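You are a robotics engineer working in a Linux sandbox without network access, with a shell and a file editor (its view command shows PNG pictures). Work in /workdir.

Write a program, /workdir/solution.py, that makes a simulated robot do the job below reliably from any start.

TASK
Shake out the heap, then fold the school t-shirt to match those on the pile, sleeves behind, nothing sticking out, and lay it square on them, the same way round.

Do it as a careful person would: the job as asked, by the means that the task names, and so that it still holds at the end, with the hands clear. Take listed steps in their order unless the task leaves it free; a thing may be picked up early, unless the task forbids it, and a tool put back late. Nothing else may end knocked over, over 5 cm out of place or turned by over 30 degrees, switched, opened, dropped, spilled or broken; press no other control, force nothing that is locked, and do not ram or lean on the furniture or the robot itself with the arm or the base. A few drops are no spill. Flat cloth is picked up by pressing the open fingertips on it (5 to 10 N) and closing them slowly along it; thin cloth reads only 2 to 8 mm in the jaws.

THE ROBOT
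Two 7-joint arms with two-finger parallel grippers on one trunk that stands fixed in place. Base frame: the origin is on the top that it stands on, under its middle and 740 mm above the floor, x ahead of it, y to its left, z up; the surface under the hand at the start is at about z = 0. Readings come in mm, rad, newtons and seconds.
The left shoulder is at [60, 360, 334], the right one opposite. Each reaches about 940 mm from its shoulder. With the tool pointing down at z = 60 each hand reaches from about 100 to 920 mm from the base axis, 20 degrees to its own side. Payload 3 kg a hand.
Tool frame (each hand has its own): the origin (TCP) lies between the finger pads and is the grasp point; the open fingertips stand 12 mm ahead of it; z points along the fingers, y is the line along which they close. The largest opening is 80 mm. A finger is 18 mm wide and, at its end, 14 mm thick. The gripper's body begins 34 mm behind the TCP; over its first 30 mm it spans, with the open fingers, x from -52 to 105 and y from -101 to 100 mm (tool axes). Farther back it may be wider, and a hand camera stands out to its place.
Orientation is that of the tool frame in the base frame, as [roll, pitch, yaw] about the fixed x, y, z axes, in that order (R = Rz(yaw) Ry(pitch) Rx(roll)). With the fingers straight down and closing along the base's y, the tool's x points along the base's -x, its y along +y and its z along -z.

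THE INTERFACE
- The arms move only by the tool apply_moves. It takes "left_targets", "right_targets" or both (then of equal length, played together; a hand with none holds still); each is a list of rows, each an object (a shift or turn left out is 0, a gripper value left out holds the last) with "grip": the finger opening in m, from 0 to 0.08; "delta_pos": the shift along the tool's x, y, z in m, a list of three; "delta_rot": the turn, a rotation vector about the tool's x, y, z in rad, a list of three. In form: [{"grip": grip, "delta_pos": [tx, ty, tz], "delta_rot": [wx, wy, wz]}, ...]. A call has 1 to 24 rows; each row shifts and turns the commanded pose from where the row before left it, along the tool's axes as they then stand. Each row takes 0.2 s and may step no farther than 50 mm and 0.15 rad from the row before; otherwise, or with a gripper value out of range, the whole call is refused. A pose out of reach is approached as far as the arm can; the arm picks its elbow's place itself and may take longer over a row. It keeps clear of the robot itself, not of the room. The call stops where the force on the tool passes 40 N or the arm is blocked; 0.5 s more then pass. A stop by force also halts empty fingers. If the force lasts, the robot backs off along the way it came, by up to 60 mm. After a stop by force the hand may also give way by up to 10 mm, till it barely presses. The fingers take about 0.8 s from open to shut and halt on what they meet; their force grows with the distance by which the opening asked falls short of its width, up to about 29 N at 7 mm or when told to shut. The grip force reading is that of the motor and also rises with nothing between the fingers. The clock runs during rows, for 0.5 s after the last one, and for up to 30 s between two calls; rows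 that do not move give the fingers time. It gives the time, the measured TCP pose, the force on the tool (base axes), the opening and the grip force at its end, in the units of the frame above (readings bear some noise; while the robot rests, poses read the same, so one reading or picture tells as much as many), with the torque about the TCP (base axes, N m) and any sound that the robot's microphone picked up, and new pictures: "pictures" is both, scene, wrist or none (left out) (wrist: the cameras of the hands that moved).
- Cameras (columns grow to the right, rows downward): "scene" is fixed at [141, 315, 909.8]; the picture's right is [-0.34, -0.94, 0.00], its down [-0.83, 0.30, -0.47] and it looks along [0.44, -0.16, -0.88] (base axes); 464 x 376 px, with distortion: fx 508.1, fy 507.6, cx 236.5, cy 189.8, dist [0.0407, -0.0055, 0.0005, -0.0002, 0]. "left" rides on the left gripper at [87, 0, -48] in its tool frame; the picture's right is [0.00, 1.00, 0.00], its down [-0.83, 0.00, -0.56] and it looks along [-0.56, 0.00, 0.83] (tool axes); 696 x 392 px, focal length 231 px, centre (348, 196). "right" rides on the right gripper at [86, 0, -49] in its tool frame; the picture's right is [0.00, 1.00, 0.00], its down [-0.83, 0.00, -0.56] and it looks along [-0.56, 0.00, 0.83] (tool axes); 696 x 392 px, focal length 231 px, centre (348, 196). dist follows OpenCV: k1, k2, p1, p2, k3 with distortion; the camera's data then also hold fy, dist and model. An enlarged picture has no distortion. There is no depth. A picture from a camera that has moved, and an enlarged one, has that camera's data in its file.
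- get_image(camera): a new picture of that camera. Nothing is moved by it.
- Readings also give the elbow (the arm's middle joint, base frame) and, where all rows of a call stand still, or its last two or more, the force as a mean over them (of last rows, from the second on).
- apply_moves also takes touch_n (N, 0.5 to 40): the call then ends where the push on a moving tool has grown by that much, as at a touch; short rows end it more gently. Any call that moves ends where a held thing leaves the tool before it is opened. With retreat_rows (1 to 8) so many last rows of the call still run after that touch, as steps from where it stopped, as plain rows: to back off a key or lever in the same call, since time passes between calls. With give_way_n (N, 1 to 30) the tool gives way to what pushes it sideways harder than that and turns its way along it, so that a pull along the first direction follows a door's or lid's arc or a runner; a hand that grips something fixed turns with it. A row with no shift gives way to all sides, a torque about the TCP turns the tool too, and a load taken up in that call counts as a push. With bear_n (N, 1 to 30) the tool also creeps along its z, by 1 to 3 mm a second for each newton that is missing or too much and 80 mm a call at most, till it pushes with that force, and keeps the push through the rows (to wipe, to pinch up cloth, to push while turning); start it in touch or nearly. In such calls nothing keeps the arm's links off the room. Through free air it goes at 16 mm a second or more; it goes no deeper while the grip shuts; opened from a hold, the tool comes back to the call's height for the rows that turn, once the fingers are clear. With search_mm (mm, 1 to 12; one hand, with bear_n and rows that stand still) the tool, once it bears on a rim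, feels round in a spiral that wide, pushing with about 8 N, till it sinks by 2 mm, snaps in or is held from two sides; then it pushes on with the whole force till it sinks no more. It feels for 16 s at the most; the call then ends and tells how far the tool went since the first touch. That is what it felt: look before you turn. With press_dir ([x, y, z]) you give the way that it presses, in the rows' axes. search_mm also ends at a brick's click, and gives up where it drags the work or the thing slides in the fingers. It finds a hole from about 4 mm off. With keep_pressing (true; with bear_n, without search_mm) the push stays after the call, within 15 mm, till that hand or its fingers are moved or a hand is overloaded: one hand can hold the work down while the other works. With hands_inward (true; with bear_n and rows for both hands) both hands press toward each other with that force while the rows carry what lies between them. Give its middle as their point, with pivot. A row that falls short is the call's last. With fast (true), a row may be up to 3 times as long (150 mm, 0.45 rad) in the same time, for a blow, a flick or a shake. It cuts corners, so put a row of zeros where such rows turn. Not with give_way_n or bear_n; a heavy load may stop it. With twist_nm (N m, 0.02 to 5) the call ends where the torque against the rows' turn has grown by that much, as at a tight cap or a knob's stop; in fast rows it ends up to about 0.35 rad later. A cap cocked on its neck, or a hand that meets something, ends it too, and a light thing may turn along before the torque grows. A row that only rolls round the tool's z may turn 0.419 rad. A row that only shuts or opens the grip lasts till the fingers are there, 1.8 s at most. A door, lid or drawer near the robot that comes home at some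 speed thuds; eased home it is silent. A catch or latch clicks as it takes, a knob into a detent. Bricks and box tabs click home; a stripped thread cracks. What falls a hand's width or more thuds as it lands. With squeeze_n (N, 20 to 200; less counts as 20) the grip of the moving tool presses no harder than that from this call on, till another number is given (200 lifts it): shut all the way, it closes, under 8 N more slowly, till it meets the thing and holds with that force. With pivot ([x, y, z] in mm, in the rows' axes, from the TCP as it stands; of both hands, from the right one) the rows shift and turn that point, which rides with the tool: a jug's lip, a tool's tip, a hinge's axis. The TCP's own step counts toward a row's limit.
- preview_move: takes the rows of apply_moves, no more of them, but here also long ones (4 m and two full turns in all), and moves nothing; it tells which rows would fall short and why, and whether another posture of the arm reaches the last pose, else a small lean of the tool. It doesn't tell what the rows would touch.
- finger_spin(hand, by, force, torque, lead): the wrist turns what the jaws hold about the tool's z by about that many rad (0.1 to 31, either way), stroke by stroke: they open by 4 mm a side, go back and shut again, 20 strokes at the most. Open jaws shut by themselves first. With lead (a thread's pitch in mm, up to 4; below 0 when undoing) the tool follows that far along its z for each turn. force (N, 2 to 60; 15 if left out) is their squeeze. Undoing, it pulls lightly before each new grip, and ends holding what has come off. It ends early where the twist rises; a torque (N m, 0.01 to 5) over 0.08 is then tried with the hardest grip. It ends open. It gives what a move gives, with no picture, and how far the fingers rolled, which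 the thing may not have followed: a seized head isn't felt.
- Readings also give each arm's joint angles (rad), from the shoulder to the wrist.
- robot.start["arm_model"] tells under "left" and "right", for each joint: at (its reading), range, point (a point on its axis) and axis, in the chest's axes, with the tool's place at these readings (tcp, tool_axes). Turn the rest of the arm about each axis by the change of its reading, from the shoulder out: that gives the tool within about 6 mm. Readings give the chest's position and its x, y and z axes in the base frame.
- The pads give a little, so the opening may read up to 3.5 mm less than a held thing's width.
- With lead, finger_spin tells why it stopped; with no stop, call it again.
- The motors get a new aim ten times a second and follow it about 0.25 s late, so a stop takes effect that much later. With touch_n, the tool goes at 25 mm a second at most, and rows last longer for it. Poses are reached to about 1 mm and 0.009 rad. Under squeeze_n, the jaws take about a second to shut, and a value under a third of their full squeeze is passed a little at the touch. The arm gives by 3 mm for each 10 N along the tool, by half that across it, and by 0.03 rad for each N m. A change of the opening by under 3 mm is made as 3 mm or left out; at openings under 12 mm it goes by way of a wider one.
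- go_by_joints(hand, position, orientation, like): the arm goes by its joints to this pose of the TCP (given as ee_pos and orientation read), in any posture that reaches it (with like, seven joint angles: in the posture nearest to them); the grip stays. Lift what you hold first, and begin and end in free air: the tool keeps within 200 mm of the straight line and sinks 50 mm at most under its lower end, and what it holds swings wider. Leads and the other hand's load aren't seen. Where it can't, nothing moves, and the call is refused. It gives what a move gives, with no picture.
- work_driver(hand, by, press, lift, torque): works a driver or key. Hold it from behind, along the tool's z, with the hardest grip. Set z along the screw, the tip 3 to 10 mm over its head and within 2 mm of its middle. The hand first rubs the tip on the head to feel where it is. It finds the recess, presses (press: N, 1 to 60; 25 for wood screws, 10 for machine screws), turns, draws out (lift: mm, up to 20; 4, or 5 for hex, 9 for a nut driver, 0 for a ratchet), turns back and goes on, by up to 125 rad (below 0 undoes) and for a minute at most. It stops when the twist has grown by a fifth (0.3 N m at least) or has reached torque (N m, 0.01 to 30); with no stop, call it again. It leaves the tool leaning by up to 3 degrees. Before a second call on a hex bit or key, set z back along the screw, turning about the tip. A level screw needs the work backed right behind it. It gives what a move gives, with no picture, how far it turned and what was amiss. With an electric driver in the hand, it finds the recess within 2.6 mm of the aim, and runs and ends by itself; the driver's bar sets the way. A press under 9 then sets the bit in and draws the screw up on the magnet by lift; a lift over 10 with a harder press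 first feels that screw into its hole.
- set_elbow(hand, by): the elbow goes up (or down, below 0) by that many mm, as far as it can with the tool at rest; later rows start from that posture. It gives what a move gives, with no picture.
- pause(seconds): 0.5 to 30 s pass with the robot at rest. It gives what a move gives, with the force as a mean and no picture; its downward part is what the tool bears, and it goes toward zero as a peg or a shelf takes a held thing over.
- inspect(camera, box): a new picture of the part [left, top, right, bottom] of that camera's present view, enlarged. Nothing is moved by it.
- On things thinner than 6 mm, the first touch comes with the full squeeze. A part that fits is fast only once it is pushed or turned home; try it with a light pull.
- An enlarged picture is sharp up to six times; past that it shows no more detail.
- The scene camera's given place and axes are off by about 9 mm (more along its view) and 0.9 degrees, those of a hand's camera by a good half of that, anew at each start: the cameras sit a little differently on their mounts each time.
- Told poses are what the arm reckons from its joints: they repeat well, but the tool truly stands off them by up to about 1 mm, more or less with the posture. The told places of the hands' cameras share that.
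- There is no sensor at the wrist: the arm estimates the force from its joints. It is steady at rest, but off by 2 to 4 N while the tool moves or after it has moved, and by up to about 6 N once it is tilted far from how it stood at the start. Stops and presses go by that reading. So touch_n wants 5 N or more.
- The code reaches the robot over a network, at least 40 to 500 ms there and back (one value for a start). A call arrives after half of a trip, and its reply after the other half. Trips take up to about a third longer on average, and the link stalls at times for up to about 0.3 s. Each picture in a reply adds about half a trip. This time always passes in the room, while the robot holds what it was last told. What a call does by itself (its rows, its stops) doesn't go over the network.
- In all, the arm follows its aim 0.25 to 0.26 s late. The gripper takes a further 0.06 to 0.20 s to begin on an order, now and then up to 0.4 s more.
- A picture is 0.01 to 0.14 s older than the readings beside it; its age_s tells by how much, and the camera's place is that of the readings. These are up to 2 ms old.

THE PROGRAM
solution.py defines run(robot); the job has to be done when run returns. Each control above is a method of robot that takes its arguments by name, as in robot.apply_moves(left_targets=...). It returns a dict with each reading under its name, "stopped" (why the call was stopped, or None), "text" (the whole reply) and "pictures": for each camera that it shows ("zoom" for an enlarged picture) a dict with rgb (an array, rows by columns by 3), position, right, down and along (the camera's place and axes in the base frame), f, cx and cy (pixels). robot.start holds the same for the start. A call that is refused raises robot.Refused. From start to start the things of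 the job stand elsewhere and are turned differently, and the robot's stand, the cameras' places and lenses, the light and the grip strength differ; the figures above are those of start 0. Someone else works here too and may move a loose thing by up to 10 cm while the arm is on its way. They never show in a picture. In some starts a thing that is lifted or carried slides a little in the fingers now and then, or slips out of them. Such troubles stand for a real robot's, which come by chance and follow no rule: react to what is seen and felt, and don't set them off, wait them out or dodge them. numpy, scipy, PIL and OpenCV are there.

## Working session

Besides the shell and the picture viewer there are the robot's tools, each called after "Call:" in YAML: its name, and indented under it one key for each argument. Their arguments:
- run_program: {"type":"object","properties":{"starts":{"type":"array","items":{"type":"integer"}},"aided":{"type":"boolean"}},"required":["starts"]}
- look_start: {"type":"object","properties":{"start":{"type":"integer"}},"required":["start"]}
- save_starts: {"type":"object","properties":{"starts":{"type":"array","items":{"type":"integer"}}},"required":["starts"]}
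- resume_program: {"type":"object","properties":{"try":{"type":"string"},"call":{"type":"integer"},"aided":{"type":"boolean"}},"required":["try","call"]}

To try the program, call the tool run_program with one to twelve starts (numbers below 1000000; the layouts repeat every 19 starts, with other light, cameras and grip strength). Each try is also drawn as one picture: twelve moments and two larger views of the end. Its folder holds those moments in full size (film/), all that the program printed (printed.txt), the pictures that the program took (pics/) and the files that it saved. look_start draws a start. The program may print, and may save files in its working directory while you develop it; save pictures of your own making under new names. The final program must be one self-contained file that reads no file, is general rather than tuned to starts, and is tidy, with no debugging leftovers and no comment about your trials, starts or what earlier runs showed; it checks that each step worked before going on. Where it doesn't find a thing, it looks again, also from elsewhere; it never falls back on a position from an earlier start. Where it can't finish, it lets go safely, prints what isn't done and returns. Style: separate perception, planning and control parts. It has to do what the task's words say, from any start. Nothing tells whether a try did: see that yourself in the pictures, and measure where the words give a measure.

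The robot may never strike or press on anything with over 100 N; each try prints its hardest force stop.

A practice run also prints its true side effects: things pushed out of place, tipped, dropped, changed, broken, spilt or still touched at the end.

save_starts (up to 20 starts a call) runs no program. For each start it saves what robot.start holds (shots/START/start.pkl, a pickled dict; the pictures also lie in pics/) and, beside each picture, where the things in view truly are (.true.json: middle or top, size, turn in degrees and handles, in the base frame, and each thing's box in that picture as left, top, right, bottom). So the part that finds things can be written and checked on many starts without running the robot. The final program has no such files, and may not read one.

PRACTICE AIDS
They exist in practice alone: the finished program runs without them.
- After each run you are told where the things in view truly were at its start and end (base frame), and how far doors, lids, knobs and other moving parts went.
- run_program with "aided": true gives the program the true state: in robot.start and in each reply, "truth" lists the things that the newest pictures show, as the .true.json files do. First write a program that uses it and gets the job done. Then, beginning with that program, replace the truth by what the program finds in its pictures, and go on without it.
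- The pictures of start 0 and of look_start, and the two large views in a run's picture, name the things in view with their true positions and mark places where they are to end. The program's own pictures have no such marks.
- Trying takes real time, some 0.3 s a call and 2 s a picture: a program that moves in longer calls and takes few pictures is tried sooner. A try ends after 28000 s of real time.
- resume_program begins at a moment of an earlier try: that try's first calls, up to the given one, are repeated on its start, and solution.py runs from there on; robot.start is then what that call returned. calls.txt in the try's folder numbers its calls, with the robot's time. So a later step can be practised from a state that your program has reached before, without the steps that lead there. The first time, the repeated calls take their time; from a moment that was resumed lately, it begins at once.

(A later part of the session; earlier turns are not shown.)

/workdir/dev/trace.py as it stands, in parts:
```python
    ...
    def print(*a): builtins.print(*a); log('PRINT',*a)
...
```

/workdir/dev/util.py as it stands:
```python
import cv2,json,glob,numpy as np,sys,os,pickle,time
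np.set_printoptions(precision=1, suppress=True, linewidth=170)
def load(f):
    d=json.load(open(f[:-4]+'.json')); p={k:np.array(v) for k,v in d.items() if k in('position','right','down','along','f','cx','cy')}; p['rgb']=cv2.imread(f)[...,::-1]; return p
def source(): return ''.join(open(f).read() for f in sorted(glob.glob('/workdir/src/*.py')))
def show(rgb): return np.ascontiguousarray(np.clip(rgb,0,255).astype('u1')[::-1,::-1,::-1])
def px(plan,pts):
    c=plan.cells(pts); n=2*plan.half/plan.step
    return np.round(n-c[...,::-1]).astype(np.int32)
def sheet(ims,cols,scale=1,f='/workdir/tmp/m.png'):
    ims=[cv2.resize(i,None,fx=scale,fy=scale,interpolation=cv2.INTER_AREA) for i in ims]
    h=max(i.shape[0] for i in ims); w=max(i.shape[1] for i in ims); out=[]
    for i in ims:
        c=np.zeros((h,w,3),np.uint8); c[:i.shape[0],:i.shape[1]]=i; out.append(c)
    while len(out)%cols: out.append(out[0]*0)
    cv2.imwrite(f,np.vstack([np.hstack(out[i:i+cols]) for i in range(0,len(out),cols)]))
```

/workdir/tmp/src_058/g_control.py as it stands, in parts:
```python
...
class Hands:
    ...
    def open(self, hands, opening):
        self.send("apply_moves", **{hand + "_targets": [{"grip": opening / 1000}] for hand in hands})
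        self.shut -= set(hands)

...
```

View /workdir/tmp/m.png

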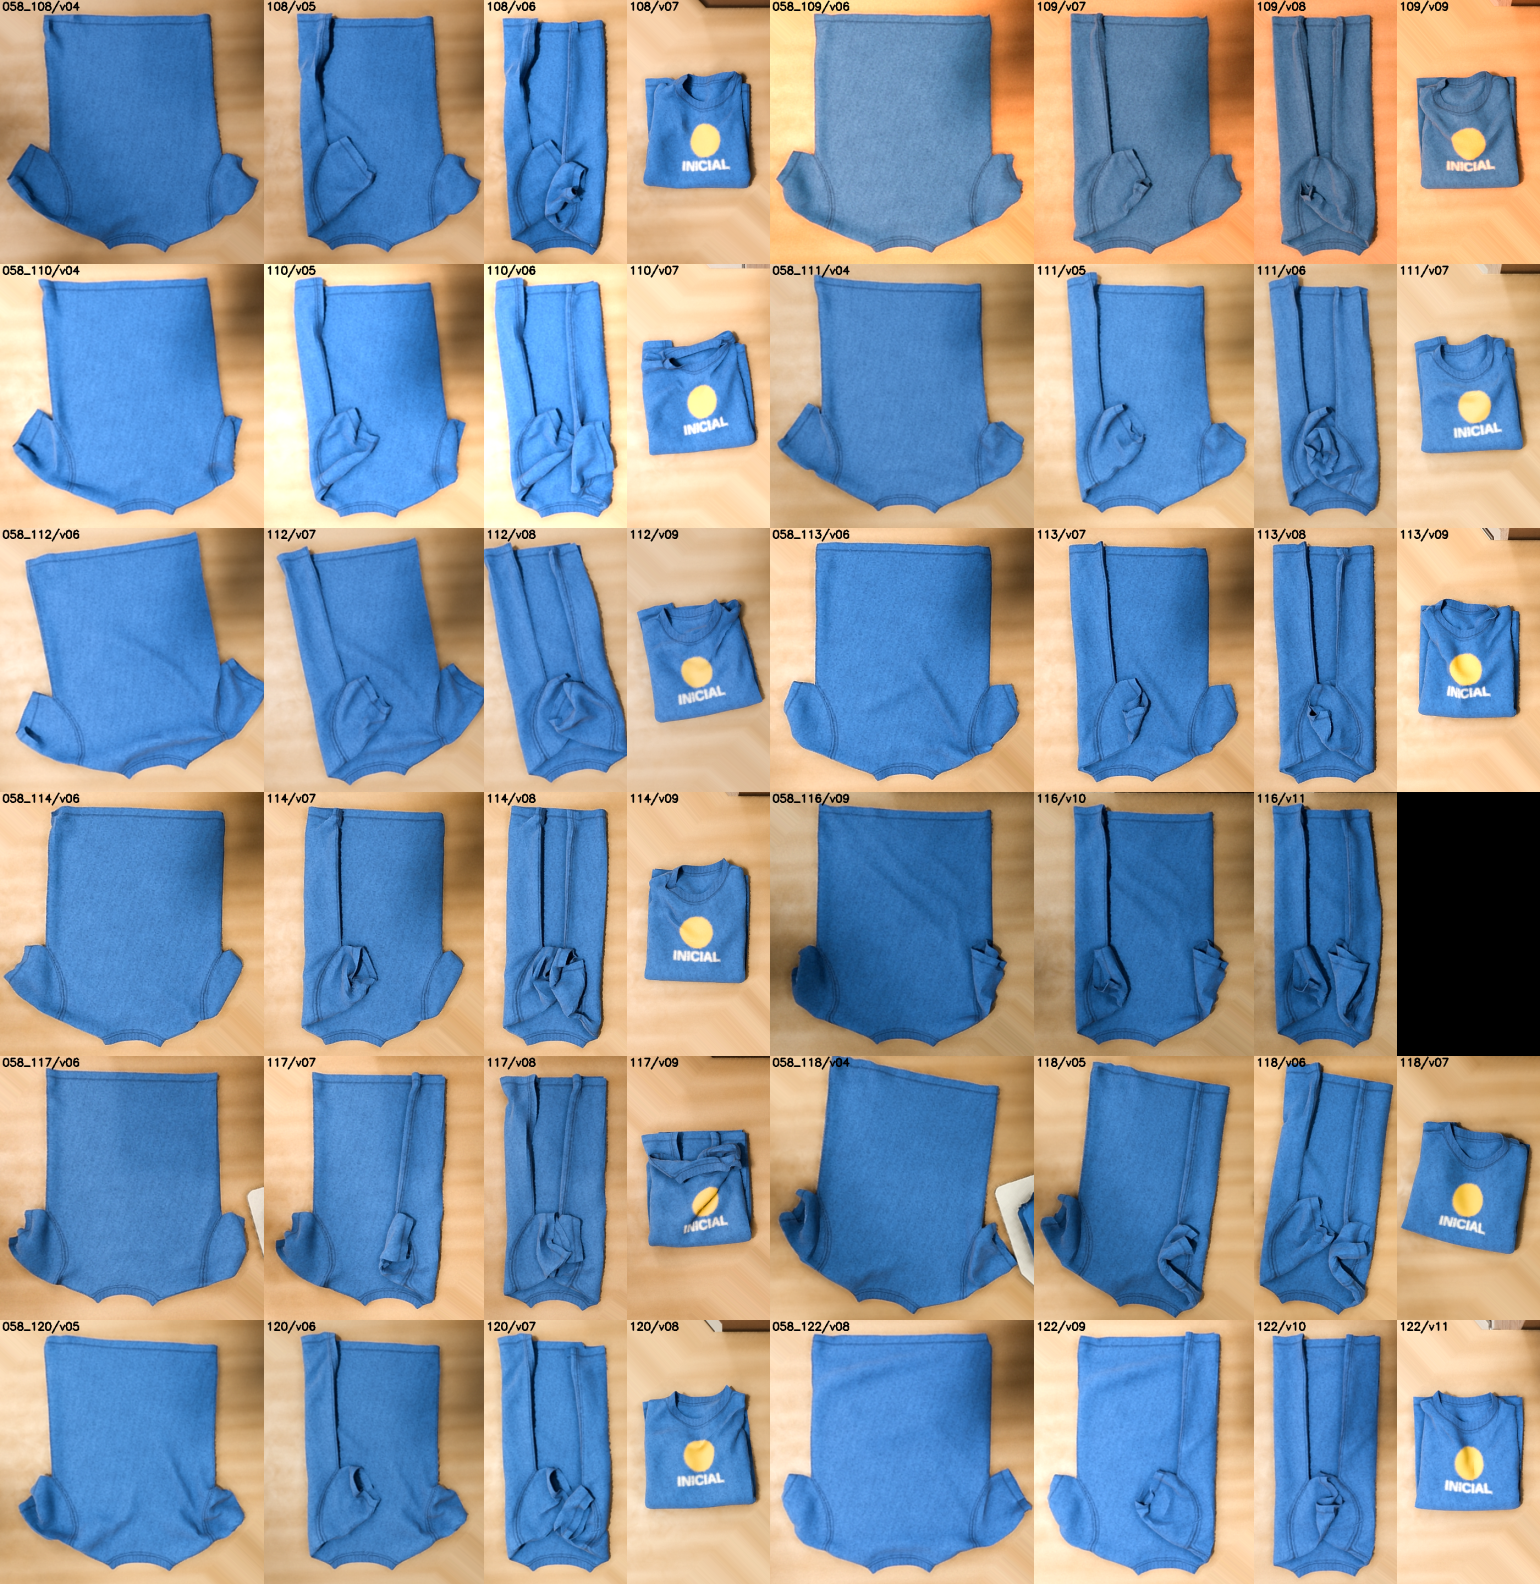

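```bash
cd /workdir; grep -n -B6 -A4 -E "blocked|force" runs/058_start116/log.txt | cut -c1-330 | head -90; echo ======; grep -n -B5 -A3 -E "blocked|force" runs/058_start117/log.txt | cut -c1-330 | head -60
```

```text
36-#39 apply  t=108/313 l:[404 294  21] F[ 2  0 -1] w2.0 q 
37-#40 apply  t=109/325 l:[404 293  21] F[ 2  0 -1] w39.9 q 
38-#41 apply  t=111/337 l:[404 294  97] F[2 0 0] w39.9 q 
39-#42 apply  t=112/345 l:[400 304  21] F[ 1  0 -1] w39.9 q 
40-#43 apply ['bear_n'] t=115/369 l:[407 286  16] F[2 3 8] w2.6 q 
41-#44 apply  t=118/395 l:[324 265 444] F[ 2  1 -2] w2.6 q r:[ 257 -170  442] F[1 1 0] w4.0 q 
42:#45 apply ['touch_n'] t=122/421 l:[332 309 443] F[ 2 -3 -1] w2.6 q r:[ 250 -214  442] F[ 1  5 -1] w3.6 q stopped in row 4 (left hand): the force on the tool changed by as much as was asked; the commanded pose now lies on the row's line, as far along as th
43-#46 apply  t=124/440 l:[193 314 421] F[ 1 -4  0] w2.6 q r:[ 120 -181  421] F[ 2  2 -1] w3.6 q 
44-#47 apply  t=128/467 l:[593 253  23] F[ 0 -3 -1] w2.6 q r:[ 519 -243   24] F[1 1 0] w3.6 q 
45-#48 apply  t=129/478 l:[593 254  23] F[ 2  0 -2] w29.7 q r:[ 519 -244   23] F[1 0 0] w30.4 q 
46-#49 apply  t=131/491 l:[593 274 112] F[ 2 -1 -1] w29.7 q r:[ 516 -261  112] F[ 1  0 -1] w30.4 q 
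--
53-   STEP sleeves [289.2  45. ] 3.14 {'right': array([ 473.2, -178.9,   15. ,    3.5,    0. ,    0. ]), 'left': array([362. , 106.7,  15. ,  -2.5,   0. ,   0. ])}
54-#53 apply  t=146/528 l:[361 142 182] F[ 4  1 -2] w39.9 q r:[ 479 -186  182] F[1 1 0] w39.9 q 
55-#54 apply  t=148/529 l:[348 121  91] F[ 2  2 -2] w39.9 q r:[ 480 -197   89] F[1 0 0] w39.9 q 
56-#55 apply  t=149/531 l:[349 123  21] F[2 0 0] w39.9 q r:[ 479 -197   22] F[-1  0  0] w39.9 q 
57-#56 apply ['bear_n'] t=152/554 l:[362 107  15] F[2 0 6] w4.3 q r:[ 474 -178   16] F[2 0 4] w5.0 q 
58-#57 apply  t=156/585 l:[518 199 384] F[ 1  0 -2] w4.3 q r:[ 517 -108  382] F[ 1  0 -2] w5.0 q 
59:#58 apply ['touch_n'] t=158/600 l:[518 224 383] F[ 2 -2  0] w4.3 q r:[ 516 -134  382] F[0 3 1] w5.0 q stopped in row 2 (right hand): the force on the tool changed by as much as was asked; the commanded pose now lies on the row's line, as far along as t
60-#59 apply  t=160/609 l:[634 211 360] F[ 2  0 -3] w4.3 q r:[ 634 -121  359] F[ 1  1 -2] w5.0 q 
61-#60 apply  t=163/630 l:[289 208  23] F[2 1 0] w4.3 q r:[ 291 -119   23] F[ 1  1 -1] w4.6 q 
62-#61 apply  t=169/662 l:[289 208  23] F[3 1 0] w30.4 q r:[ 291 -119   23] F[ 1  1 -1] w29.7 q 
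63-#62 apply  t=171/670 l:[284 229 111] F[3 1 0] w30.4 q r:[ 288 -140  111] F[ 1 -1 -2] w29.7 q 
--
69-   find_neck 0.2s None
70-   plan_spread 0.2s (array([259.2,  45. ]), np.float64(3.14))
71-   STEP sleeves [259.2  45. ] 3.14 {'right': array([ 271.9, -115.3,   15. ,   -0.9,    0. ,    0. ]), 'left': array([293.7, 206.5,  15. ,  -2.9,   0. ,   0. ])}
72-#67 apply  t=188/687 l:[324 264 207] F[ 3  0 -2] w39.9 q r:[288 -98 209] F[1 1 0] w39.9 q 
73-#68 apply  t=190/689 l:[288 227  89] F[ 1  1 -1] w39.9 q r:[ 256 -128   90] F[0 1 0] w39.9 q 
74-#69 apply  t=192/693 l:[287 225  21] F[ 1  2 -1] w39.9 q r:[ 257 -128   21] F[ 1  0 -1] w39.9 q 
75:#70 apply ['bear_n'] t=194/709 l:[293 208  16] F[3 2 1] w3.3 q r:[ 270 -116   15] F[0 0 3] w2.6 q stopped in row 11 (right hand): the force on the tool passed its limit at 40 N (the readings are from after the stop); the commanded pose is now the m
76-#71 apply  t=198/730 l:[487 207 384] F[ 1 -1 -2] w3.3 q r:[ 486 -115  385] F[1 0 0] w2.6 q 
77:#72 apply ['touch_n'] t=201/742 l:[487 243 384] F[ 2 -4 -1] w3.3 q r:[ 485 -152  384] F[ 1  4 -1] w2.6 q stopped in row 3 (left hand): the force on the tool changed by as much as was asked; the commanded pose now lies on the row's line, as far along as th
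78-#73 apply  t=203/750 l:[604 231 360] F[ 2  1 -2] w3.3 q r:[ 605 -140  359] F[1 2 0] w2.6 q 
79-#74 apply  t=207/770 l:[259 209  25] F[ 2  1 -1] w3.3 q r:[ 260 -118   24] F[2 1 0] w2.6 q 
80-#75 apply  t=208/777 l:[259 209  25] F[ 2  2 -1] w30.4 q r:[ 260 -118   24] F[2 1 0] w29.7 q 
81-#76 apply  t=210/784 l:[253 227 111] F[ 3  2 -1] w30.4 q r:[ 244 -133  111] F[ 2  0 -1] w29.7 q 
--
90-#82 apply  t=226/799 l:[574 226  20] F[ 2  2 -1] w39.6 q r:[594 -56  22] F[1 0 0] w39.9 q 
91-#83 apply ['bear_n'] t=229/815 l:[564 211  15] F[2 2 5] w3.3 q r:[591 -36  16] F[ 1 -3  7] w4.0 q 
92-#84 apply  t=232/831 l:[301 196 481] F[ 2  0 -1] w3.3 q r:[303 -45 483] F[ 1  0 -2] w4.0 q 
93-#85 apply  t=234/838 l:[154 199 461] F[ 2 -1 -2] w3.3 q r:[155 -48 461] F[1 0 1] w4.0 q 
94-#86 apply  t=238/856 l:[599 200  24] F[ 2  1 -1] w3.3 q[-2.1 -0.8  2.4  2.1  1.   0.7 -0.3] r:[598 -48  24] F[ 0  0 -1] w4.0 q 
95-#87 apply  t=240/863 l:[599 200  24] F[ 1  1 -1] w30.4 q[-2.1 -0.8  2.4  2.1  1.   0.7 -0.3] r:[598 -49  23] F[ 1  1 -2] w30.0 q 
96:#88 apply  t=241/868 l:[600 219  54] F[2 3 1] w30.4 q[-2.  -0.8  2.3  2.1  0.9  0.7 -0.3] r:[599 -69  51] F[ 1  0 -2] w30.0 q stopped in row 3 (right hand): the force on the tool passed its limit at 40 N (the readings are from after the stop); the commanded pose is now the me
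97-#89 apply  t=242/870 l:[600 219  52] F[ 2  1 -1] w36.3 q[-2.  -0.8  2.3  2.1  0.9  0.7 -0.3] r:[599 -69  51] F[ 0  0 -1] w36.0 q 
98:#90 apply  t=244/871 l:[600 219  69] F[ 1  2 -3] w36.3 q[-2.  -0.7  2.3  2.1  0.9  0.7 -0.3] r:[594 -70  55] F[ 5 -1 -6] w36.0 q stopped in row 2 (right hand): the force on the tool passed its limit at 55 N (the readings are from after the stop); the commanded pose is now the me
99:PRINT Looking again: stopped in row 2 (right hand): the force on the tool passed its limit at 55 N (the readings are from after the stop); the commanded pose is now the measured one
100-#91 apply  t=245/871 l:[600 219  68] F[ 1  2 -4] w50.2 q[-2.  -0.7  2.3  2.1  0.9  0.7 -0.3] r:[593 -71  54] F[ 0  1 -2] w49.8 q 
101-#92 apply  t=246/872 l:[599 219 142] F[ 3  1 -1] w50.2 q[-1.9 -0.6  2.1  2.2  0.7  0.8 -0.2] r:[593 -70 129] F[ 0  1 -1] w49.8 q 
102-#93 apply  t=248/873 l:[599 219 180] F[ 3  0 -2] w50.2 q[-1.8 -0.5  2.   2.2  0.7  0.9 -0.2] 
103-#94 go_by ['hand'] t=252/875 l:[599 219 180] F[ 4  2 -1] w50.2 q 
--
126-#111 apply  t=298/966 l:[604 220  21] F[ 1  1 -3] w39.9 q r:[592 -87  21] F[1 0 2] w39.9 q 
127-#112 apply ['bear_n'] t=301/977 l:[604 201  15] F[2 4 7] w2.6 q r:[594 -67  15] F[ 0 -3  8] w3.3 q 
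128-#113 apply  t=304/989 l:[301 206 482] F[ 2  0 -1] w2.6 q r:[301 -58 480] F[ 1  0 -2] w3.3 q 
129-#114 apply  t=306/994 l:[155 208 461] F[1 0 0] w2.6 q r:[154 -59 460] F[0 0 0] w3.3 q 
130-#115 apply  t=310/1006 l:[597 210  22] F[1 0 0] w2.6 q r:[599 -60  23] F[ 0  1 -1] w3.3 q 
131-#116 apply  t=311/1010 l:[597 209  22] F[3 1 0] w29.7 q r:[599 -60  23] F[ 0  0 -1] w30.4 q 
132:#117 apply  t=312/1014 l:[600 228  54] F[ 1 -1 -1] w29.7 q r:[599 -77  52] F[ 2  1 -2] w30.4 q stopped in row 3 (right hand): the force on the tool passed its limit at 40 N (the readings are from after the stop); the commanded pose is now the me
133-#118 apply  t=314/1015 l:[599 228  53] F[ 2  0 -2] w35.6 q r:[599 -78  51] F[ 1  1 -1] w36.3 q 
134:#119 apply  t=316/1016 l:[600 228  70] F[2 1 0] w35.6 q r:[593 -79  55] F[2 1 0] w36.3 q stopped in row 2 (right hand): the force on the tool passed its limit at 48 N (the readings are from after the stop); the commanded pose is now the me
135:PRINT Looking again: stopped in row 2 (right hand): the force on the tool passed its limit at 48 N (the readings are from after the stop); the commanded pose is now the measured one
136-#120 apply  t=317/1017 l:[599 228  68] F[ 2  3 -1] w49.5 q r:[593 -78  55] F[0 0 0] w50.2 q 
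137-#121 apply  t=318/1018 l:[599 228 144] F[2 0 0] w49.5 q r:[593 -79 130] F[ 1 -1 -1] w50.2 q 
138-#122 apply  t=322/1020 l:[349 605 419] F[ 3 -1 -2] w79.5 q r:[430  91 439] F[0 1 0] w79.9 q 
139-LOOK v08 look(6,) call 124 t=322 after ['hem'] area 136618
--
195-   plan_half_fold 0.2s (25, {'left': [[246.0, 154.0], [502.0, 154.0]], 'right': [[237.0, 7.0], [511.0, 7.0]]}, 'drag', np.int64(96), 'fold', -206)
196-#161 apply  t=418/1227 l:[223 153  97] F[ 2  2 -1] w41.9 q r:[216   6  94] F[ 0  0 -1] w41.6 q 
197-#162 apply  t=419/1229 l:[226 153  26] F[3 1 0] w41.9 q r:[215   7  24] F[ 2 -1  0] w41.6 q 
198-#163 apply ['bear_n'] t=423/1244 l:[247 154  17] F[0 0 8] w2.6 q r:[238   8  16] F[ 0 -1  9] w6.6 q 
199-    every row is in reach
200-   PREVIEW True {'left': [282.02, 154.15, 168.64, -1.57, -0.09, -0.1], 'right': [279.61, 7.14, 176.12, 1.57, -0.11, 0.07]}
201:#165 apply  t=428/1265 l:[441 155 111] F[ 2  0 -1] w2.6 q r:[448   7 113] F[ 0  0 -1] w4.3 q stopped in row 14 (left hand): the arm was blocked (arm near the other arm); the commanded pose is now the measured one
202:PRINT Looking again: stopped in row 14 (left hand): the arm was blocked (arm near the other arm); the commanded pose is now the measured one
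203-#166 apply  t=429/1271 l:[441 155  44] F[2 1 0] w2.6 q r:[448   8  46] F[ 1 -1 -1] w4.3 q 
204-#167 apply  t=431/1278 l:[440 155  44] F[2 1 0] w50.2 q r:[447   8  46] F[ 1  0 -2] w49.8 q 
205-#168 apply  t=433/1286 l:[442 156 120] F[ 2  0 -1] w50.2 q r:[448   8 121] F[ 0  0 -2] w49.8 q 
206-Traceback (most recent call last):
======
31-   STEP ends [558.8  30. ] 0.0 {'left': array([403. , 323.9,  15. ,   0.2,   0. ,   0. ]), 'right': array([ 442.9, -119.1,   15. ,    0.1,    0. ,    0. ])}
32-#35 apply  t=75/213 l:[400 345  90] F[1 0 1] w40.0 q r:[ 444 -139   90] F[-1  0  0] w40.0 q 
33-#36 apply  t=76/215 l:[399 343  21] F[ 0 -1  2] w40.0 q r:[ 445 -139   21] F[0 0 1] w40.0 q 
34-#37 apply ['bear_n'] t=79/235 l:[404 324  15] F[0 1 6] w2.5 q r:[ 444 -119   15] F[ 0 -2  6] w3.4 q 
35-#38 apply  t=81/256 l:[290 252 443] F[ 0 -1  0] w2.5 q r:[ 291 -191  443] F[-2  0  0] w3.4 q 
36:#39 apply ['touch_n'] t=85/277 l:[290 309 443] F[ 1 -6  1] w2.8 q r:[ 291 -248  443] F[ 0  4 -1] w3.4 q stopped in row 4 (right hand): the force on the tool changed by as much as was asked; the commanded pose now lies on the row's line, as far along as t
37-#40 apply  t=87/291 l:[153 295 420] F[ 0 -2  0] w2.8 q r:[ 154 -234  420] F[ 0  1 -1] w3.4 q 
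38-#41 apply  t=90/318 l:[557 295  22] F[ 1 -4  0] w2.5 q r:[ 556 -238   22] F[-1  1 -1] w3.4 q 
39-#42 apply  t=92/326 l:[558 296  22] F[ 1 -2  0] w29.4 q r:[ 556 -238   22] F[-2 -1 -1] w30.4 q 
--
49-#49 go_by ['hand'] t=107/348 l:[305 157 180] F[1 1 2] w40.0 q 
50-#50 apply  t=108/349 l:[304 158  90] F[ 0 -1  1] w40.0 q r:[ 548 -239   90] F[ 1  0 -1] w40.0 q 
51-#51 apply  t=109/352 l:[306 157  21] F[ 1 -1  0] w40.0 q r:[ 549 -238   21] F[1 0 0] w40.0 q 
52-#52 apply ['bear_n'] t=112/374 l:[319 144  15] F[1 1 4] w3.1 q r:[ 554 -219   15] F[-1 -2  7] w2.8 q 
53-#53 apply  t=115/400 l:[488 232 383] F[ 0 -1  1] w2.8 q r:[ 486 -199  382] F[ 0 -1 -1] w2.8 q 
54:#54 apply ['touch_n'] t=117/417 l:[488 267 383] F[ 0 -3  2] w3.1 q r:[ 485 -236  382] F[ 0  3 -1] w2.8 q stopped in row 3 (right hand): the force on the tool changed by as much as was asked; the commanded pose now lies on the row's line, as far along as t
55-#55 apply  t=119/429 l:[604 254 360] F[-1 -1  2] w2.8 q r:[ 604 -224  360] F[ 0  0 -1] w2.8 q 
56-#56 apply  t=122/450 l:[258 180  24] F[1 0 1] w2.8 q r:[ 260 -151   24] F[-1  0 -1] w2.8 q 
57-#57 apply  t=124/463 l:[260 180  24] F[0 0 1] w29.8 q r:[ 260 -151   24] F[-1 -1 -1] w29.8 q 
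--
129-#107 apply  t=243/854 l:[204 139  94] F[ 0 -1  2] w41.9 q r:[195  -8  93] F[-2 -2  0] w41.9 q 
130-#108 apply  t=244/856 l:[207 138  26] F[ 1 -1  2] w41.9 q r:[194  -8  25] F[ 0 -1  0] w41.9 q 
131-#109 apply ['bear_n'] t=248/872 l:[228 139  19] F[-1  0  4] w2.5 q r:[216  -7  17] F[-2  0  6] w5.0 q 
132-    every row is in reach
133-   PREVIEW True {'left': [272.49, 138.55, 165.44, -1.57, -0.09, -0.09], 'right': [269.2, -8.42, 175.5, 1.57, -0.11, 0.07]}
134:#111 apply  t=253/900 l:[457 140  73] F[ 1 -1  1] w1.9 q r:[467  -8  75] F[ 0  0 -1] w3.7 q stopped in row 13 (left hand): the arm was blocked (arm near the other arm); the commanded pose is now the measured one
135:PRINT Looking again: stopped in row 13 (left hand): the arm was blocked (arm near the other arm); the commanded pose is now the measured one
136-#112 apply  t=253/905 l:[458 140  46] F[0 0 2] w1.9 q r:[468  -7  46] F[-1 -2  0] w3.7 q 
137-#113 apply  t=255/913 l:[458 140  45] F[0 0 2] w49.6 q r:[466  -7  46] F[ 0 -2 -1] w49.6 q 
138-#114 apply  t=256/920 l:[457 140 120] F[ 0 -1  1] w49.6 q r:[467  -8 121] F[-1  1 -1] w49.6 q 
--
176-   STEP ends [558.8  30. ] 0.0 {'left': array([462.5, 305.7,  15. ,  -0.3,   0. ,   0. ]), 'right': array([ 469.7, -131.3,   15. ,   -0.2,    0. ,    0. ])}
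177-#148 apply  t=334/1115 l:[468 325  90] F[ 0 -1  1] w39.7 q r:[ 464 -152   90] F[-1 -1  0] w39.4 q 
178-#149 apply  t=335/1117 l:[468 325  20] F[0 0 0] w39.7 q r:[ 465 -150   20] F[ 0 -1  0] w39.4 q 
179-#150 apply ['bear_n'] t=337/1129 l:[462 307  15] F[1 1 6] w2.8 q r:[ 469 -132   14] F[ 0 -4  8] w3.7 q 
180-#151 apply  t=340/1140 l:[288 250 443] F[ 0 -1 -1] w2.8 q r:[ 292 -188  444] F[-1  0  0] w3.4 q 
181:#152 apply ['touch_n'] t=344/1153 l:[287 309 442] F[-1 -6  1] w2.8 q r:[ 292 -246  444] F[-1  5 -1] w4.3 q stopped in row 4 (right hand): the force on the tool changed by as much as was asked; the commanded pose now lies on the row's line, as far along as t
182-#153 apply  t=346/1160 l:[154 294 420] F[ 0 -2  1] w2.8 q r:[ 155 -235  420] F[ 0  2 -2] w3.7 q 
183-#154 apply  t=349/1174 l:[556 293  21] F[ 0 -3  1] w2.8 q r:[ 556 -232   22] F[0 1 0] w3.7 q 
184-#155 apply  t=351/1179 l:[556 294  21] F[ 1 -1  1] w29.8 q r:[ 556 -233   22] F[ 0 -1 -1] w29.4 q 
--
196-#164 apply  t=368/1213 l:[293 139  20] F[ 0 -2  0] w40.0 q 
197-#165 apply  t=370/1217 l:[292 139  96] F[ 0 -1  2] w40.0 q 
198-#166 apply  t=371/1221 l:[284 145  21] F[ 0 -1  2] w40.0 q 
199-#167 apply ['bear_n'] t=374/1231 l:[299 133  15] F[0 1 6] w2.5 q 
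200-#168 apply  t=377/1245 l:[487 236 384] F[-1 -1  1] w2.5 q r:[ 488 -205  382] F[0 0 0] w3.1 q 
201:#169 apply ['touch_n'] t=380/1252 l:[487 268 384] F[ 0 -4  1] w2.5 q r:[ 488 -238  381] F[-1  2  0] w3.1 q stopped in row 3 (left hand): the force on the tool changed by as much as was asked; the commanded pose now lies on the row's line, as far along as th
202-#170 apply  t=381/1256 l:[605 254 360] F[ 0 -2  2] w2.5 q r:[ 604 -225  361] F[-2 -1 -2] w3.1 q[ 1.3  0.  -1.1  2.   0.   1.1  1.2] 
203-#171 apply  t=384/1270 l:[260 185  21] F[0 0 1] w2.5 q r:[ 258 -154   24] F[ 0 -2 -1] w3.1 q 
204-#172 apply  t=385/1279 l:[261 184  22] F[0 0 1] w29.4 q r:[ 258 -154   24] F[ 0 -2 -1] w30.1 q 
--
209-   SHIRT hem [579.5  23.5] 0.01 w 304 L 342 face -1 flat False corners [6, 15] neck -107 sleeves [-319.7  186. ] [-329.  -198.3]
210-   find_neck 0.2s None
211-   STEP hem [569.5  45. ] 0.0 {'left': array([559.1, 159.5,  15. ,   6. ,   0. ,   0. ]), 'right': array([553.9, -94. ,  15. ,   0.3,   0. ,   0. ])}
212-#177 apply  t=398/1294 l:[563 180  91] F[1 1 1] w40.0 q r:[ 558 -112   90] F[-1 -3 -2] w40.0 q 
213-#178 apply  t=399/1295 l:[564 179  20] F[-1  0  1] w40.0 q r:[ 559 -114   20] F[-2 -1  0] w40.0 q 
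214:#179 apply ['bear_n'] t=401/1304 l:[563 174  16] F[ 0 -1  2] w2.8 q r:[ 558 -108   17] F[-1  0  2] w3.4 q stopped in row 10 (left hand): the arm was blocked (forearm on the other arm); the commanded pose is now the measured one
215-#180 apply  t=405/1317 l:[273 172 484] F[1 0 1] w2.8 q r:[274 -81 484] F[ 1 -1 -2] w3.1 q 
216-#181 apply  t=406/1322 l:[124 172 462] F[0 0 2] w2.8 q r:[124 -81 460] F[ 0 -2  1] w3.1 q 
217-#182 apply  t=410/1337 l:[568 174  22] F[-1 -1  1] w2.8 q r:[569 -83  24] F[ 0 -1  0] w3.1 q 
```

```bash
cd /workdir; cat dev/vlib.py; python - <<'E'
import pickle,glob,numpy as np
np.set_printoptions(precision=2,suppress=True)
for d in sorted(glob.glob('runs/058_*')):
    v=pickle.load(open(d+'/v01.pkl','rb')); r=v['room']; c,s=np.cos(r[1]),np.sin(r[1])
    R=np.array([[c,s],[-s,c]]); C=r[0]+(np.array([[1,1],[1,-1],[-1,1],[-1,-1]])*r[2]/2)@R
    print(d[-3:],int(d[-3:])%19,r[2].round(),round(r[1],3),C[np.argsort(-C[:,0])][:2].round().tolist(),[(k,t['centre'],t.get('size'),t.get('turn')) for k,t in v['truth'].items() if not k.startswith(('folded','shirt'))][:3])
E
sed -n 84,90p runs/058_start116/log.txt | cut -c1-300;  sed -n 120,126p runs/058_start116/log.txt | cut -c1-300
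```

```text
exec(open('/workdir/dev/util.py').read()); exec(source())
def getv(f):
    d=pickle.load(open(f,'rb')); n=d['rgb'].shape[0]
    p=Patch(Map(Frame(d['origin'],0.0),d['half'],d['step']),d['rgb'].astype('f4'),np.unpackbits(d['mask'])[:n*n].reshape(n,n).astype(bool),True)
    p.d=d; p.C=np.array(d['truth']['shirt']['own_corners'],float) if 'shirt' in d.get('truth',{}) else None; p.name=f.split('runs/')[-1].replace('_start','_').replace('.pkl',''); return p
def drawv(p,gain=1.4,crop=(60,60)):
    im=show(p.rgb*gain)
    if p.C is not None:
        for k,c in enumerate(p.C):
            q=px(p.plan,c[:2]); cv2.circle(im,tuple(map(int,q)),5,(0,0,255),-1); cv2.putText(im,['H0','H1','S2','S3'][k],(int(q[0])+8,int(q[1])),0,0.7,(0,255,255),2)
    return im
def trim(im,p,a=(110,60),text=''):
    im=np.ascontiguousarray(im[a[0]:-a[0],a[1]:-a[1]]); cv2.putText(im,p.name+' '+text,(5,22),0,0.75,(255,255,255),2); return im
def roomof(p,k=16):
    st=pickle.load(open(f'/workdir/shots/{k}/start.pkl','rb')); room=Room({h:Arm(st,h) for h in HANDS}); r=p.d['room']
    room.table=Box(Frame(r[0],r[1]),r[2]); room.pile=Box(Frame(r[3],r[4]),r[5]); return room
108 13 [ 810. 1156.] 0.0 [[660.0, 546.0], [660.0, -610.0]] [('dial', [750.0, -40.0, 208.0], None, None), ('kitchen timer', [750.0, -40.0, 177.0], [62.0, 62.0, 34.0], None), ('empty can', [920.0, 0.0, 219.0], [66.0, 66.0, 118.0], None)]
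109 14 [ 805. 1174.] 0.0 [[715.0, 459.0], [715.0, -715.0]] [('dial', [800.0, -140.0, 208.0], None, None), ('kitchen timer', [800.0, -140.0, 177.0], [62.0, 62.0, 34.0], None), ('laundry board', [317.0, -435.0, 4.0], [230.0, 270.0, 8.0], None)]
110 15 [ 815. 1215.] 0.0 [[675.0, 455.0], [675.0, -760.0]] [('dial', [750.0, -190.0, 208.0], None, None), ('kitchen timer', [750.0, -190.0, 177.0], [62.0, 62.0, 34.0], None), ('empty can', [920.0, -150.0, 219.0], [66.0, 66.0, 118.0], None)]
111 16 [ 790. 1145.] 0.0 [[710.0, 440.0], [710.0, -705.0]] [('dial', [800.0, -140.0, 208.0], None, None), ('kitchen timer', [800.0, -140.0, 177.0], [62.0, 62.0, 34.0], None), ('laundry board', [313.0, -457.0, 4.0], [230.0, 270.0, 8.0], None)]
112 17 [ 810. 1200.] 0.0 [[670.0, 435.0], [670.0, -765.0]] [('laundry board', [264.0, -520.0, 4.0], [230.0, 270.0, 8.0], None), ('kitchen scale', [780.0, -450.0, 169.0], [170.0, 220.0, 18.0], None)]
113 18 [ 798. 1189.] 0.009 [[723.0, -706.0], [713.0, 483.0]] [('dial', [800.0, -140.0, 208.0], None, None), ('kitchen timer', [800.0, -140.0, 177.0], [62.0, 62.0, 34.0], None), ('laundry board', [312.0, -412.0, 4.0], [230.0, 270.0, 8.0], None)]
114 0 [ 796. 1158.] -0.009 [[720.0, 438.0], [710.0, -721.0]] [('dial', [800.0, -140.0, 208.0], None, None), ('kitchen timer', [800.0, -140.0, 177.0], [62.0, 62.0, 34.0], None), ('empty can', [970.0, -100.0, 219.0], [66.0, 66.0, 118.0], None)]
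116 2 [ 797. 1170.] -0.017 [[688.0, 598.0], [668.0, -571.0]] [('dial', [750.0, 10.0, 208.0], None, None), ('kitchen timer', [750.0, 10.0, 177.0], [62.0, 62.0, 34.0], None), ('empty can', [920.0, 50.0, 219.0], [66.0, 66.0, 118.0], None)]
117 3 [ 794. 1112.] -0.009 [[666.0, 541.0], [656.0, -571.0]] [('dial', [750.0, 10.0, 208.0], None, None), ('kitchen timer', [750.0, 10.0, 177.0], [62.0, 62.0, 34.0], None), ('laundry board', [283.0, -306.0, 4.0], [230.0, 270.0, 8.0], None)]
118 4 [ 822. 1135.] 0.0 [[672.0, 570.0], [672.0, -565.0]] [('dial', [750.0, 10.0, 208.0], None, None), ('kitchen timer', [750.0, 10.0, 177.0], [62.0, 62.0, 34.0], None), ('laundry board', [297.0, -289.0, 4.0], [230.0, 270.0, 8.0], None)]
120 6 [ 810. 1185.] 0.0 [[725.0, 525.0], [725.0, -660.0]] [('dial', [800.0, -90.0, 208.0], None, None), ('kitchen timer', [800.0, -90.0, 177.0], [62.0, 62.0, 34.0], None), ('laundry board', [349.0, -393.0, 4.0], [230.0, 270.0, 8.0], None)]
122 8 [ 825. 1213.] 0.0 [[675.0, 440.0], [675.0, -773.0]] [('dial', [750.0, -190.0, 208.0], None, None), ('kitchen timer', [750.0, -190.0, 177.0], [62.0, 62.0, 34.0], None), ('empty can', [920.0, -150.0, 219.0], [66.0, 66.0, 118.0], None)]
LOOK v05 look(6,) call 80 t=218 after ['sleeves'] area 125575
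   shirt [[580.0, 230.0, 11.0], [600.0, -39.0, 2.0], [339.0, -206.0, 15.0], [235.0, 214.0, 5.0]] neck [257.0, -20.0, 2.0] open 0.84 top 28.0 c [395.0, 33.0, 5.0] [('top', [316.0, -311.0], None), ('low', [314.0, -310.0], None)]
   SHIRT hem [606.6  82.4] 0.18 w 307 L 408 face -1 flat False corners [1, 26] neck -103 sleeves [-338.6  206.9] [-318.5 -235.4]
   find_neck 0.2s None
   STEP hem [599.5  75. ] 0.0 {'left': array([562.7, 209.8,  15. ,   5.7,   0. ,   0. ]), 'right': array([589.9, -35.3,  15. ,   0.2,   0. ,   0. ])}
#81 apply  t=224/797 l:[572 223  91] F[ 3  2 -2] w39.6 q r:[594 -55  90] F[1 1 0] w39.9 q 
#82 apply  t=226/799 l:[574 226  20] F[ 2  2 -1] w39.6 q r:[594 -56  22] F[1 0 0] w39.9 q 
LOOK v07 look(6,) call 109 t=290 after ['shoulders'] area 123975
   shirt [[626.0, 215.0, 10.0], [617.0, -84.0, 2.0], [317.0, -65.0, 11.0], [297.0, 267.0, 1.0]] neck [234.0, 27.0, 3.0] open 0.83 top 39.0 c [404.0, 60.0, 6.0] [('top', [316.0, -311.0], None), ('low', [314.0, -310.0], None)]
   SHIRT hem [620.3  64.7] -0.03 w 312 L 399 face -1 flat False corners [0, 4] neck -47 sleeves [-323.7  205.4] [-357.  -163.7]
   find_neck 0.2s (array([225.9,  32.9]), np.float64(0.12))
   STEP hem [599.5  75. ] 0.0 {'left': array([602.7, 200.4,  15. ,   6.3,   0. ,   0. ]), 'right': array([592.5, -66.6,  15. ,  -0. ,   0. ,   0. ])}
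#110 apply  t=296/965 l:[604 221  90] F[3 2 1] w39.9 q r:[591 -88  90] F[ 0  1 -2] w39.9 q 
#111 apply  t=298/966 l:[604 220  21] F[ 1  1 -3] w39.9 q r:[592 -87  21] F[1 0 2] w39.9 q 
```

```bash
cd /workdir; cat src/a_base.py src/b_see.py; python - <<'E'
import pickle,glob,numpy as np
errs={}
for d in sorted(glob.glob('runs/04[0-9]_*')+glob.glob('runs/05[0-9]_*')):
    try: v=pickle.load(open(d+'/v01.pkl','rb'))
    except Exception: continue
    r=v['room']; c,s=np.cos(r[1]),np.sin(r[1]); k=int(d.split('start')[1])
    R=np.array([[c,s],[-s,c]]); C=r[0]+(np.array([[1,1],[1,-1],[-1,1],[-1,-1]])*r[2]/2)@R
    F=C[np.argsort(-C[:,0])][:2]; F=F[np.argsort(F[:,1])]; x=np.interp(0,F[:,1],F[:,0])
    errs[k]=round(x-(665 if k%19 in (2,3,4,7,8,12,13,15,17) else 715))
print(errs)
E
```

```text
"""Shake out a t-shirt, fold it like those on the pile and lay it on them.

Lengths are in mm and angles in rad, in the robot's base frame. The file has
five parts: geometry, perception, planning, control and the job itself.
"""
import contextlib
import functools
import itertools
from dataclasses import dataclass, replace

import cv2
import numpy as np
from scipy import ndimage, optimize, signal, stats
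from scipy.spatial.transform import Rotation

HANDS = ("left", "right")


class Trouble(Exception):
    """A step did not work; the job looks again and goes on from what it sees."""


# ------------------------------------------------------------------ geometry

def unit(angle):
    return np.stack([np.cos(angle), np.sin(angle)], -1)


def heading(vector):
    vector = np.asarray(vector)
    return np.arctan2(vector[..., 1], vector[..., 0])


def wrap(angle, about=0.0, period=2 * np.pi):
    return (angle - about + period / 2) % period - period / 2 + about


def norm(vector):
    return np.linalg.norm(vector, axis=-1)


@dataclass
class Frame:
    """A place and a heading on the table; local points are (ahead, left)."""
    origin: np.ndarray
    angle: float

    @property
    def axes(self):
        return unit(self.angle + np.array([0, np.pi / 2]))

    def world(self, points):
        return self.origin + np.asarray(points, float) @ self.axes

    def local(self, points):
        return (np.asarray(points, float) - self.origin) @ self.axes.T


@dataclass
class Box:
    """A rectangle on the table, centred on its frame."""
    frame: Frame
    size: np.ndarray

    def corners(self):
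        return self.frame.world(np.array([[1, 1], [-1, 1], [-1, -1], [1, -1]]) * self.size / 2)

    def distance(self, points):
        """Distance from the outline, below zero inside."""
        over = np.abs(self.frame.local(points)) - self.size / 2
        return norm(np.maximum(over, 0)) + np.minimum(over.max(-1), 0)

    def grown(self, by):
        return Box(self.frame, self.size + 2 * by)

    @staticmethod
    def between(frame, low, high):
        low, high = np.asarray(low, float), np.asarray(high, float)
        return Box(Frame(frame.world((low + high) / 2), frame.angle), high - low)


# ---------------------------------------------------------------- perception

RING_STEP = 2.0     # spacing of the points of an outline
PILE_TOP = 50.0


@dataclass
class Map:
    """A square top view of a level plane; rows run ahead, columns to the left."""
    frame: Frame
    half: float
    step: float = 1.0

    def points(self):
        ticks = np.arange(-self.half, self.half + self.step / 2, self.step)
        return self.frame.world(np.stack(np.meshgrid(ticks, ticks, indexing="ij"), -1))

    def world(self, cells):
        return self.frame.world(np.asarray(cells) * self.step - self.half)

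    def cells(self, points):
        return (self.frame.local(points) + self.half) / self.step

    def read(self, image, points):
        cells = np.moveaxis(self.cells(points), -1, 0)
        return ndimage.map_coordinates(image.astype(np.float32), cells, order=1, mode="nearest")

    def draw(self, picture, z=0.0):
        """The picture laid out on the plane at height z, and where it covers it."""
        column, row, seen = project(picture, self.points(), z)
        rgb = cv2.remap(np.ascontiguousarray(picture["rgb"]), column.astype(np.float32),
                        row.astype(np.float32), cv2.INTER_CUBIC, borderMode=cv2.BORDER_REPLICATE)
        return rgb.astype(np.float32), seen


def project(picture, points, z):
    """Column and row of table points at height z, and whether they are in view."""
    rays = np.concatenate([points, np.full_like(points[..., :1], z)], -1) - picture["position"]
    depth = np.maximum(rays @ picture["along"], 1.0)
    column = picture["cx"] + picture["f"] * (rays @ picture["right"]) / depth
    row = picture["cy"] + picture["f"] * (rays @ picture["down"]) / depth
    rows, columns = picture["rgb"].shape[:2]
    return column, row, (column > 1) & (column < columns - 2) & (row > 1) & (row < rows - 2)


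def corrected(picture, mount):
    """The picture with its camera turned and shifted as it truly sits: a rotation vector and a shift, in its own axes."""
    axes = np.array([picture[name] for name in ("right", "down", "along")], float)
    right, down, along = Rotation.from_rotvec(mount[:3]).as_matrix().T @ axes
    return {**picture, "position": picture["position"] + mount[3:] @ axes, "right": right, "down": down, "along": along}


def fit_mount(sightings):
    """How a camera truly sits, from (picture, point) sightings of one mark on top of the pile."""
    pixels = [project(picture, point, PILE_TOP)[:2] for picture, point in sightings]

    def misfit(values):
        errors = [np.subtract(project(corrected(picture, values[:6]), values[6:8], values[8])[:2], pixel)
                  for (picture, _), pixel in zip(sightings, pixels)]
        return np.r_[np.ravel(errors) / 0.6, values[:3] / 0.01, values[3:6] / 5, (values[8] - PILE_TOP) / 2]

    guess = np.r_[np.zeros(6), sightings[0][1], PILE_TOP]
    return optimize.least_squares(misfit, guess, x_scale=[0.01] * 3 + [5] * 6, loss="soft_l1", f_scale=2).x[:6]


def log_colour(rgb, blur):
    return np.log(cv2.GaussianBlur(rgb, (0, 0), blur) + 6)


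def is_blue(rgb, blur=1.0):
    colour = log_colour(rgb, blur)
    return colour[..., 2] - colour[..., 0] > 0.28


def room_angle(pictures, centre):
    """The heading, up to quarter turns, that most straight lines around a point share."""
    plan = Map(Frame(centre, 0.0), 700, 4)
    weight = np.zeros(180)
    for picture in pictures:
        rgb, seen = plan.draw(picture)
        grey = log_colour(rgb, 1.5).mean(-1)
        slope = np.stack(np.gradient(grey), -1)[ndimage.binary_erosion(seen, iterations=5)]
        bins = np.round(heading(slope) / (np.pi / 2) * 180).astype(int) % 180
        weight += np.bincount(bins, np.minimum(norm(slope), 0.04), 180)
    return wrap(ndimage.gaussian_filter1d(weight, 2, mode="wrap").argmax() * np.pi / 360, 0, np.pi / 2)


def table_region(picture, plan):
    """The smooth, warm-coloured stretch that surrounds the robot's foot, and what is in view."""
    colour = log_colour(picture["rgb"].astype(np.float32), 1.3)
    warmth = colour[..., 0] - colour[..., 2]
    grey = np.percentile(warmth[warmth > -0.2], 20)
    slope = np.hypot(*np.gradient(colour[..., 0]))
    smooth = ndimage.binary_opening((slope < 0.035) & (warmth > grey + 0.25), np.ones((5, 5)))
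    column, row, seen = project(picture, plan.points(), 0.0)
    labels = ndimage.map_coordinates(ndimage.label(smooth)[0], [row, column], order=0) * seen
    near = labels[(norm(plan.points()) < 400) & (labels > 0)]
    return labels == (np.bincount(near).argmax() if len(near) else -1), seen


def find_table(pictures):
    """The table top, as far as the pictures agree on it, or None."""
    plan = Map(Frame(np.zeros(2), 0.0), 1200, 5)
    votes, views = np.sum([table_region(picture, plan) for picture in pictures], 0)
    points = plan.points()[votes >= np.clip(views, 1, 2)]
    if len(points) * plan.step ** 2 < 1e5:
        return None
    frame = Frame(np.zeros(2), room_angle(pictures, points.mean(0)))
    low, high = np.percentile(frame.local(points), [0.1, 99.9], 0)
    return Box.between(frame, low, high).grown(10)


@dataclass
class Patch:
    """One connected piece of blue cloth in a top view."""
    plan: Map
    rgb: np.ndarray
    mask: np.ndarray
    whole: bool

    def __post_init__(self):
        self.area = self.mask.sum() * self.plan.step ** 2
        self.centre = self.plan.world(np.argwhere(self.mask).mean(0))
        contours = cv2.findContours(self.mask.astype(np.uint8), cv2.RETR_EXTERNAL, cv2.CHAIN_APPROX_NONE)[0]
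        ring = self.plan.world(max(contours, key=len)[:, 0, ::-1])
        ring = ndimage.gaussian_filter1d(ring, 1.5, axis=0, mode="wrap")
        if cv2.contourArea(ring.astype(np.float32), True) < 0:
            ring = ring[::-1]
        along = np.r_[0, np.cumsum(norm(np.diff(ring, axis=0)))]
        ticks = np.arange(0, along[-1], RING_STEP)
        self.ring = np.stack([np.interp(ticks, along, c) for c in ring.T], -1)

    def depths(self):
        return (ndimage.distance_transform_edt(self.mask) - ndimage.distance_transform_edt(~self.mask)) * self.plan.step

    def depth(self, points):
        """How far points lie inside the outline."""
        return self.plan.read(self.depths, points)

    def nearest(self, point):
        return self.ring[norm(self.ring - point).argmin()]

    def box(self):
        """The smallest rectangle around it, heading along its longer sides."""
        centre, size, degrees = cv2.minAreaRect(self.ring.astype(np.float32))
        angle = np.radians(degrees) + (np.pi / 2 if size[0] < size[1] else 0)
        return Box(Frame(np.array(centre), angle), np.array(sorted(size, reverse=True)))

    def marks(self):
        """The points of the chest print that show: those of the disc, and those of the lettering."""
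        colour = log_colour(self.rgb, 0.8 / self.plan.step)
        inner = ndimage.binary_erosion(self.mask, iterations=max(1, int(4 / self.plan.step)))
        pale = inner & (colour[..., 0] > np.median(colour[..., 0][self.mask]) + 0.6)
        warmth = colour[..., 0] - colour[..., 2]
        disc = ndimage.binary_opening(pale & (warmth > 0.35), iterations=max(1, int(2 / self.plan.step)))
        rim = ndimage.binary_dilation(disc, iterations=max(2, int(7 / self.plan.step)))
        return [self.plan.world(np.argwhere(m)) for m in (disc, pale & ~rim & (warmth > -0.3))]


def hidden_by(box, picture, points, z):
    """Which points at height z the pile hides from a camera."""
    eye = np.asarray(picture["position"])
    shares = [(eye[2] - height) / (eye[2] - z) for height in (z, PILE_TOP / 2, PILE_TOP + 4)]
    return np.min([box.distance(eye[:2] + (points - eye[:2]) * share) for share in shares], 0) < 15


def find_patches(picture, plan, z, allowed=None):
    """The pieces of blue cloth in a picture, taken to lie at height z, largest first."""
    rgb, seen = plan.draw(picture, z)
    blue = is_blue(rgb, 1.0 / plan.step) & seen
    if allowed is not None:
        blue &= allowed(plan.points())
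    labels, count = ndimage.label(ndimage.binary_opening(ndimage.binary_fill_holes(blue), iterations=2))
    unseen = ~ndimage.binary_erosion(seen, iterations=3)
    masks = [labels == k for k in range(1, count + 1)]
    patches = [Patch(plan, rgb, m, not (m & unseen).any()) for m in masks if m.sum() * plan.step ** 2 > 6000]
    return sorted(patches, key=lambda patch: -patch.area)


def printed_box(patch):
    """The rectangle of a folded shirt that lies front up, heading toward its collar, or None."""
    box = patch.box()
    disc, letters = patch.marks()
    cell = patch.plan.step ** 2
    if len(disc) * cell < 500 or len(letters) * cell < 100 or patch.area < 0.8 * box.size.prod():
        return None
    quarters = round(wrap(heading(disc.mean(0) - np.median(letters, 0)) - box.frame.angle) / (np.pi / 2))
    size = box.size[::-1] if quarters % 2 else box.size
    return Box(Frame(box.frame.origin, wrap(box.frame.angle + quarters * np.pi / 2)), size)


def find_pile(patches):
    """The pile among the patches: a folded shirt with a pale board showing around it."""
    for patch in patches:
        box = printed_box(patch)
        if box is None or not patch.whole or not 150 < box.size.min() < box.size.max() < 310:
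            continue
        colour = log_colour(patch.rgb, 0.5)
        warmth = colour[..., 0] - colour[..., 2]
        away = box.distance(patch.plan.points())
        board, beyond = warmth[(away > 2) & (away < 14)], warmth[(away > 45) & (away < 70)]
        if np.percentile(board, 35) < np.median(beyond) - 0.15:
            return box
    return None


def find_tips(patch):
    """Where the outline comes to a point, as indices of the ring."""
    ring, span = patch.ring, int(30 / RING_STEP)
    turn = wrap(heading(np.roll(ring, -span, 0) - ring) - heading(ring - np.roll(ring, span, 0)))
    peaks = signal.find_peaks(np.tile(turn, 3), height=0.6, distance=span * 0.8)[0] - len(ring)
    return peaks[(peaks >= 0) & (peaks < len(ring))]


def inward(patch, point):
    """The heading from a point of the outline into the cloth."""
    cells = np.argwhere(patch.mask)
    near = cells[norm(cells - patch.plan.cells(point)) * patch.plan.step < 45]
    return heading(patch.plan.world(near.mean(0)) - point)
{0: 10, 10: 0, 12: 5, 13: 5, 2: -7, 3: 5, 4: 0, 5: 1, 6: -5, 7: 7, 8: 0, 9: 5, 14: -10, 15: 5, 16: -3, 18: -1, 17: -5, 38: 5, 40: -5, 41: -5, 43: 5, 44: -5, 45: 5, 46: 0, 50: 5, 52: 1, 54: 0, 55: 10, 56: 0, 57: -3, 59: 4, 60: -4, 61: -8, 62: 6, 63: -5, 64: 10, 65: 5, 69: 5, 70: 9, 73: 11, 74: 0, 76: 2, 78: 0, 79: 5, 80: 1, 81: 5, 82: -5, 83: 13, 84: 10, 85: 0, 86: 5, 88: 4, 93: 5, 103: 0, 104: -10, 105: -5, 107: 5, 89: 4, 90: -5, 91: 12, 92: 2, 94: 5, 95: -14, 97: 1, 98: 5, 108: -5, 109: 0, 110: 10, 111: -5, 112: 5, 113: 2, 114: 1, 116: 13, 117: -4, 118: 7, 120: 10, 122: 10}
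```

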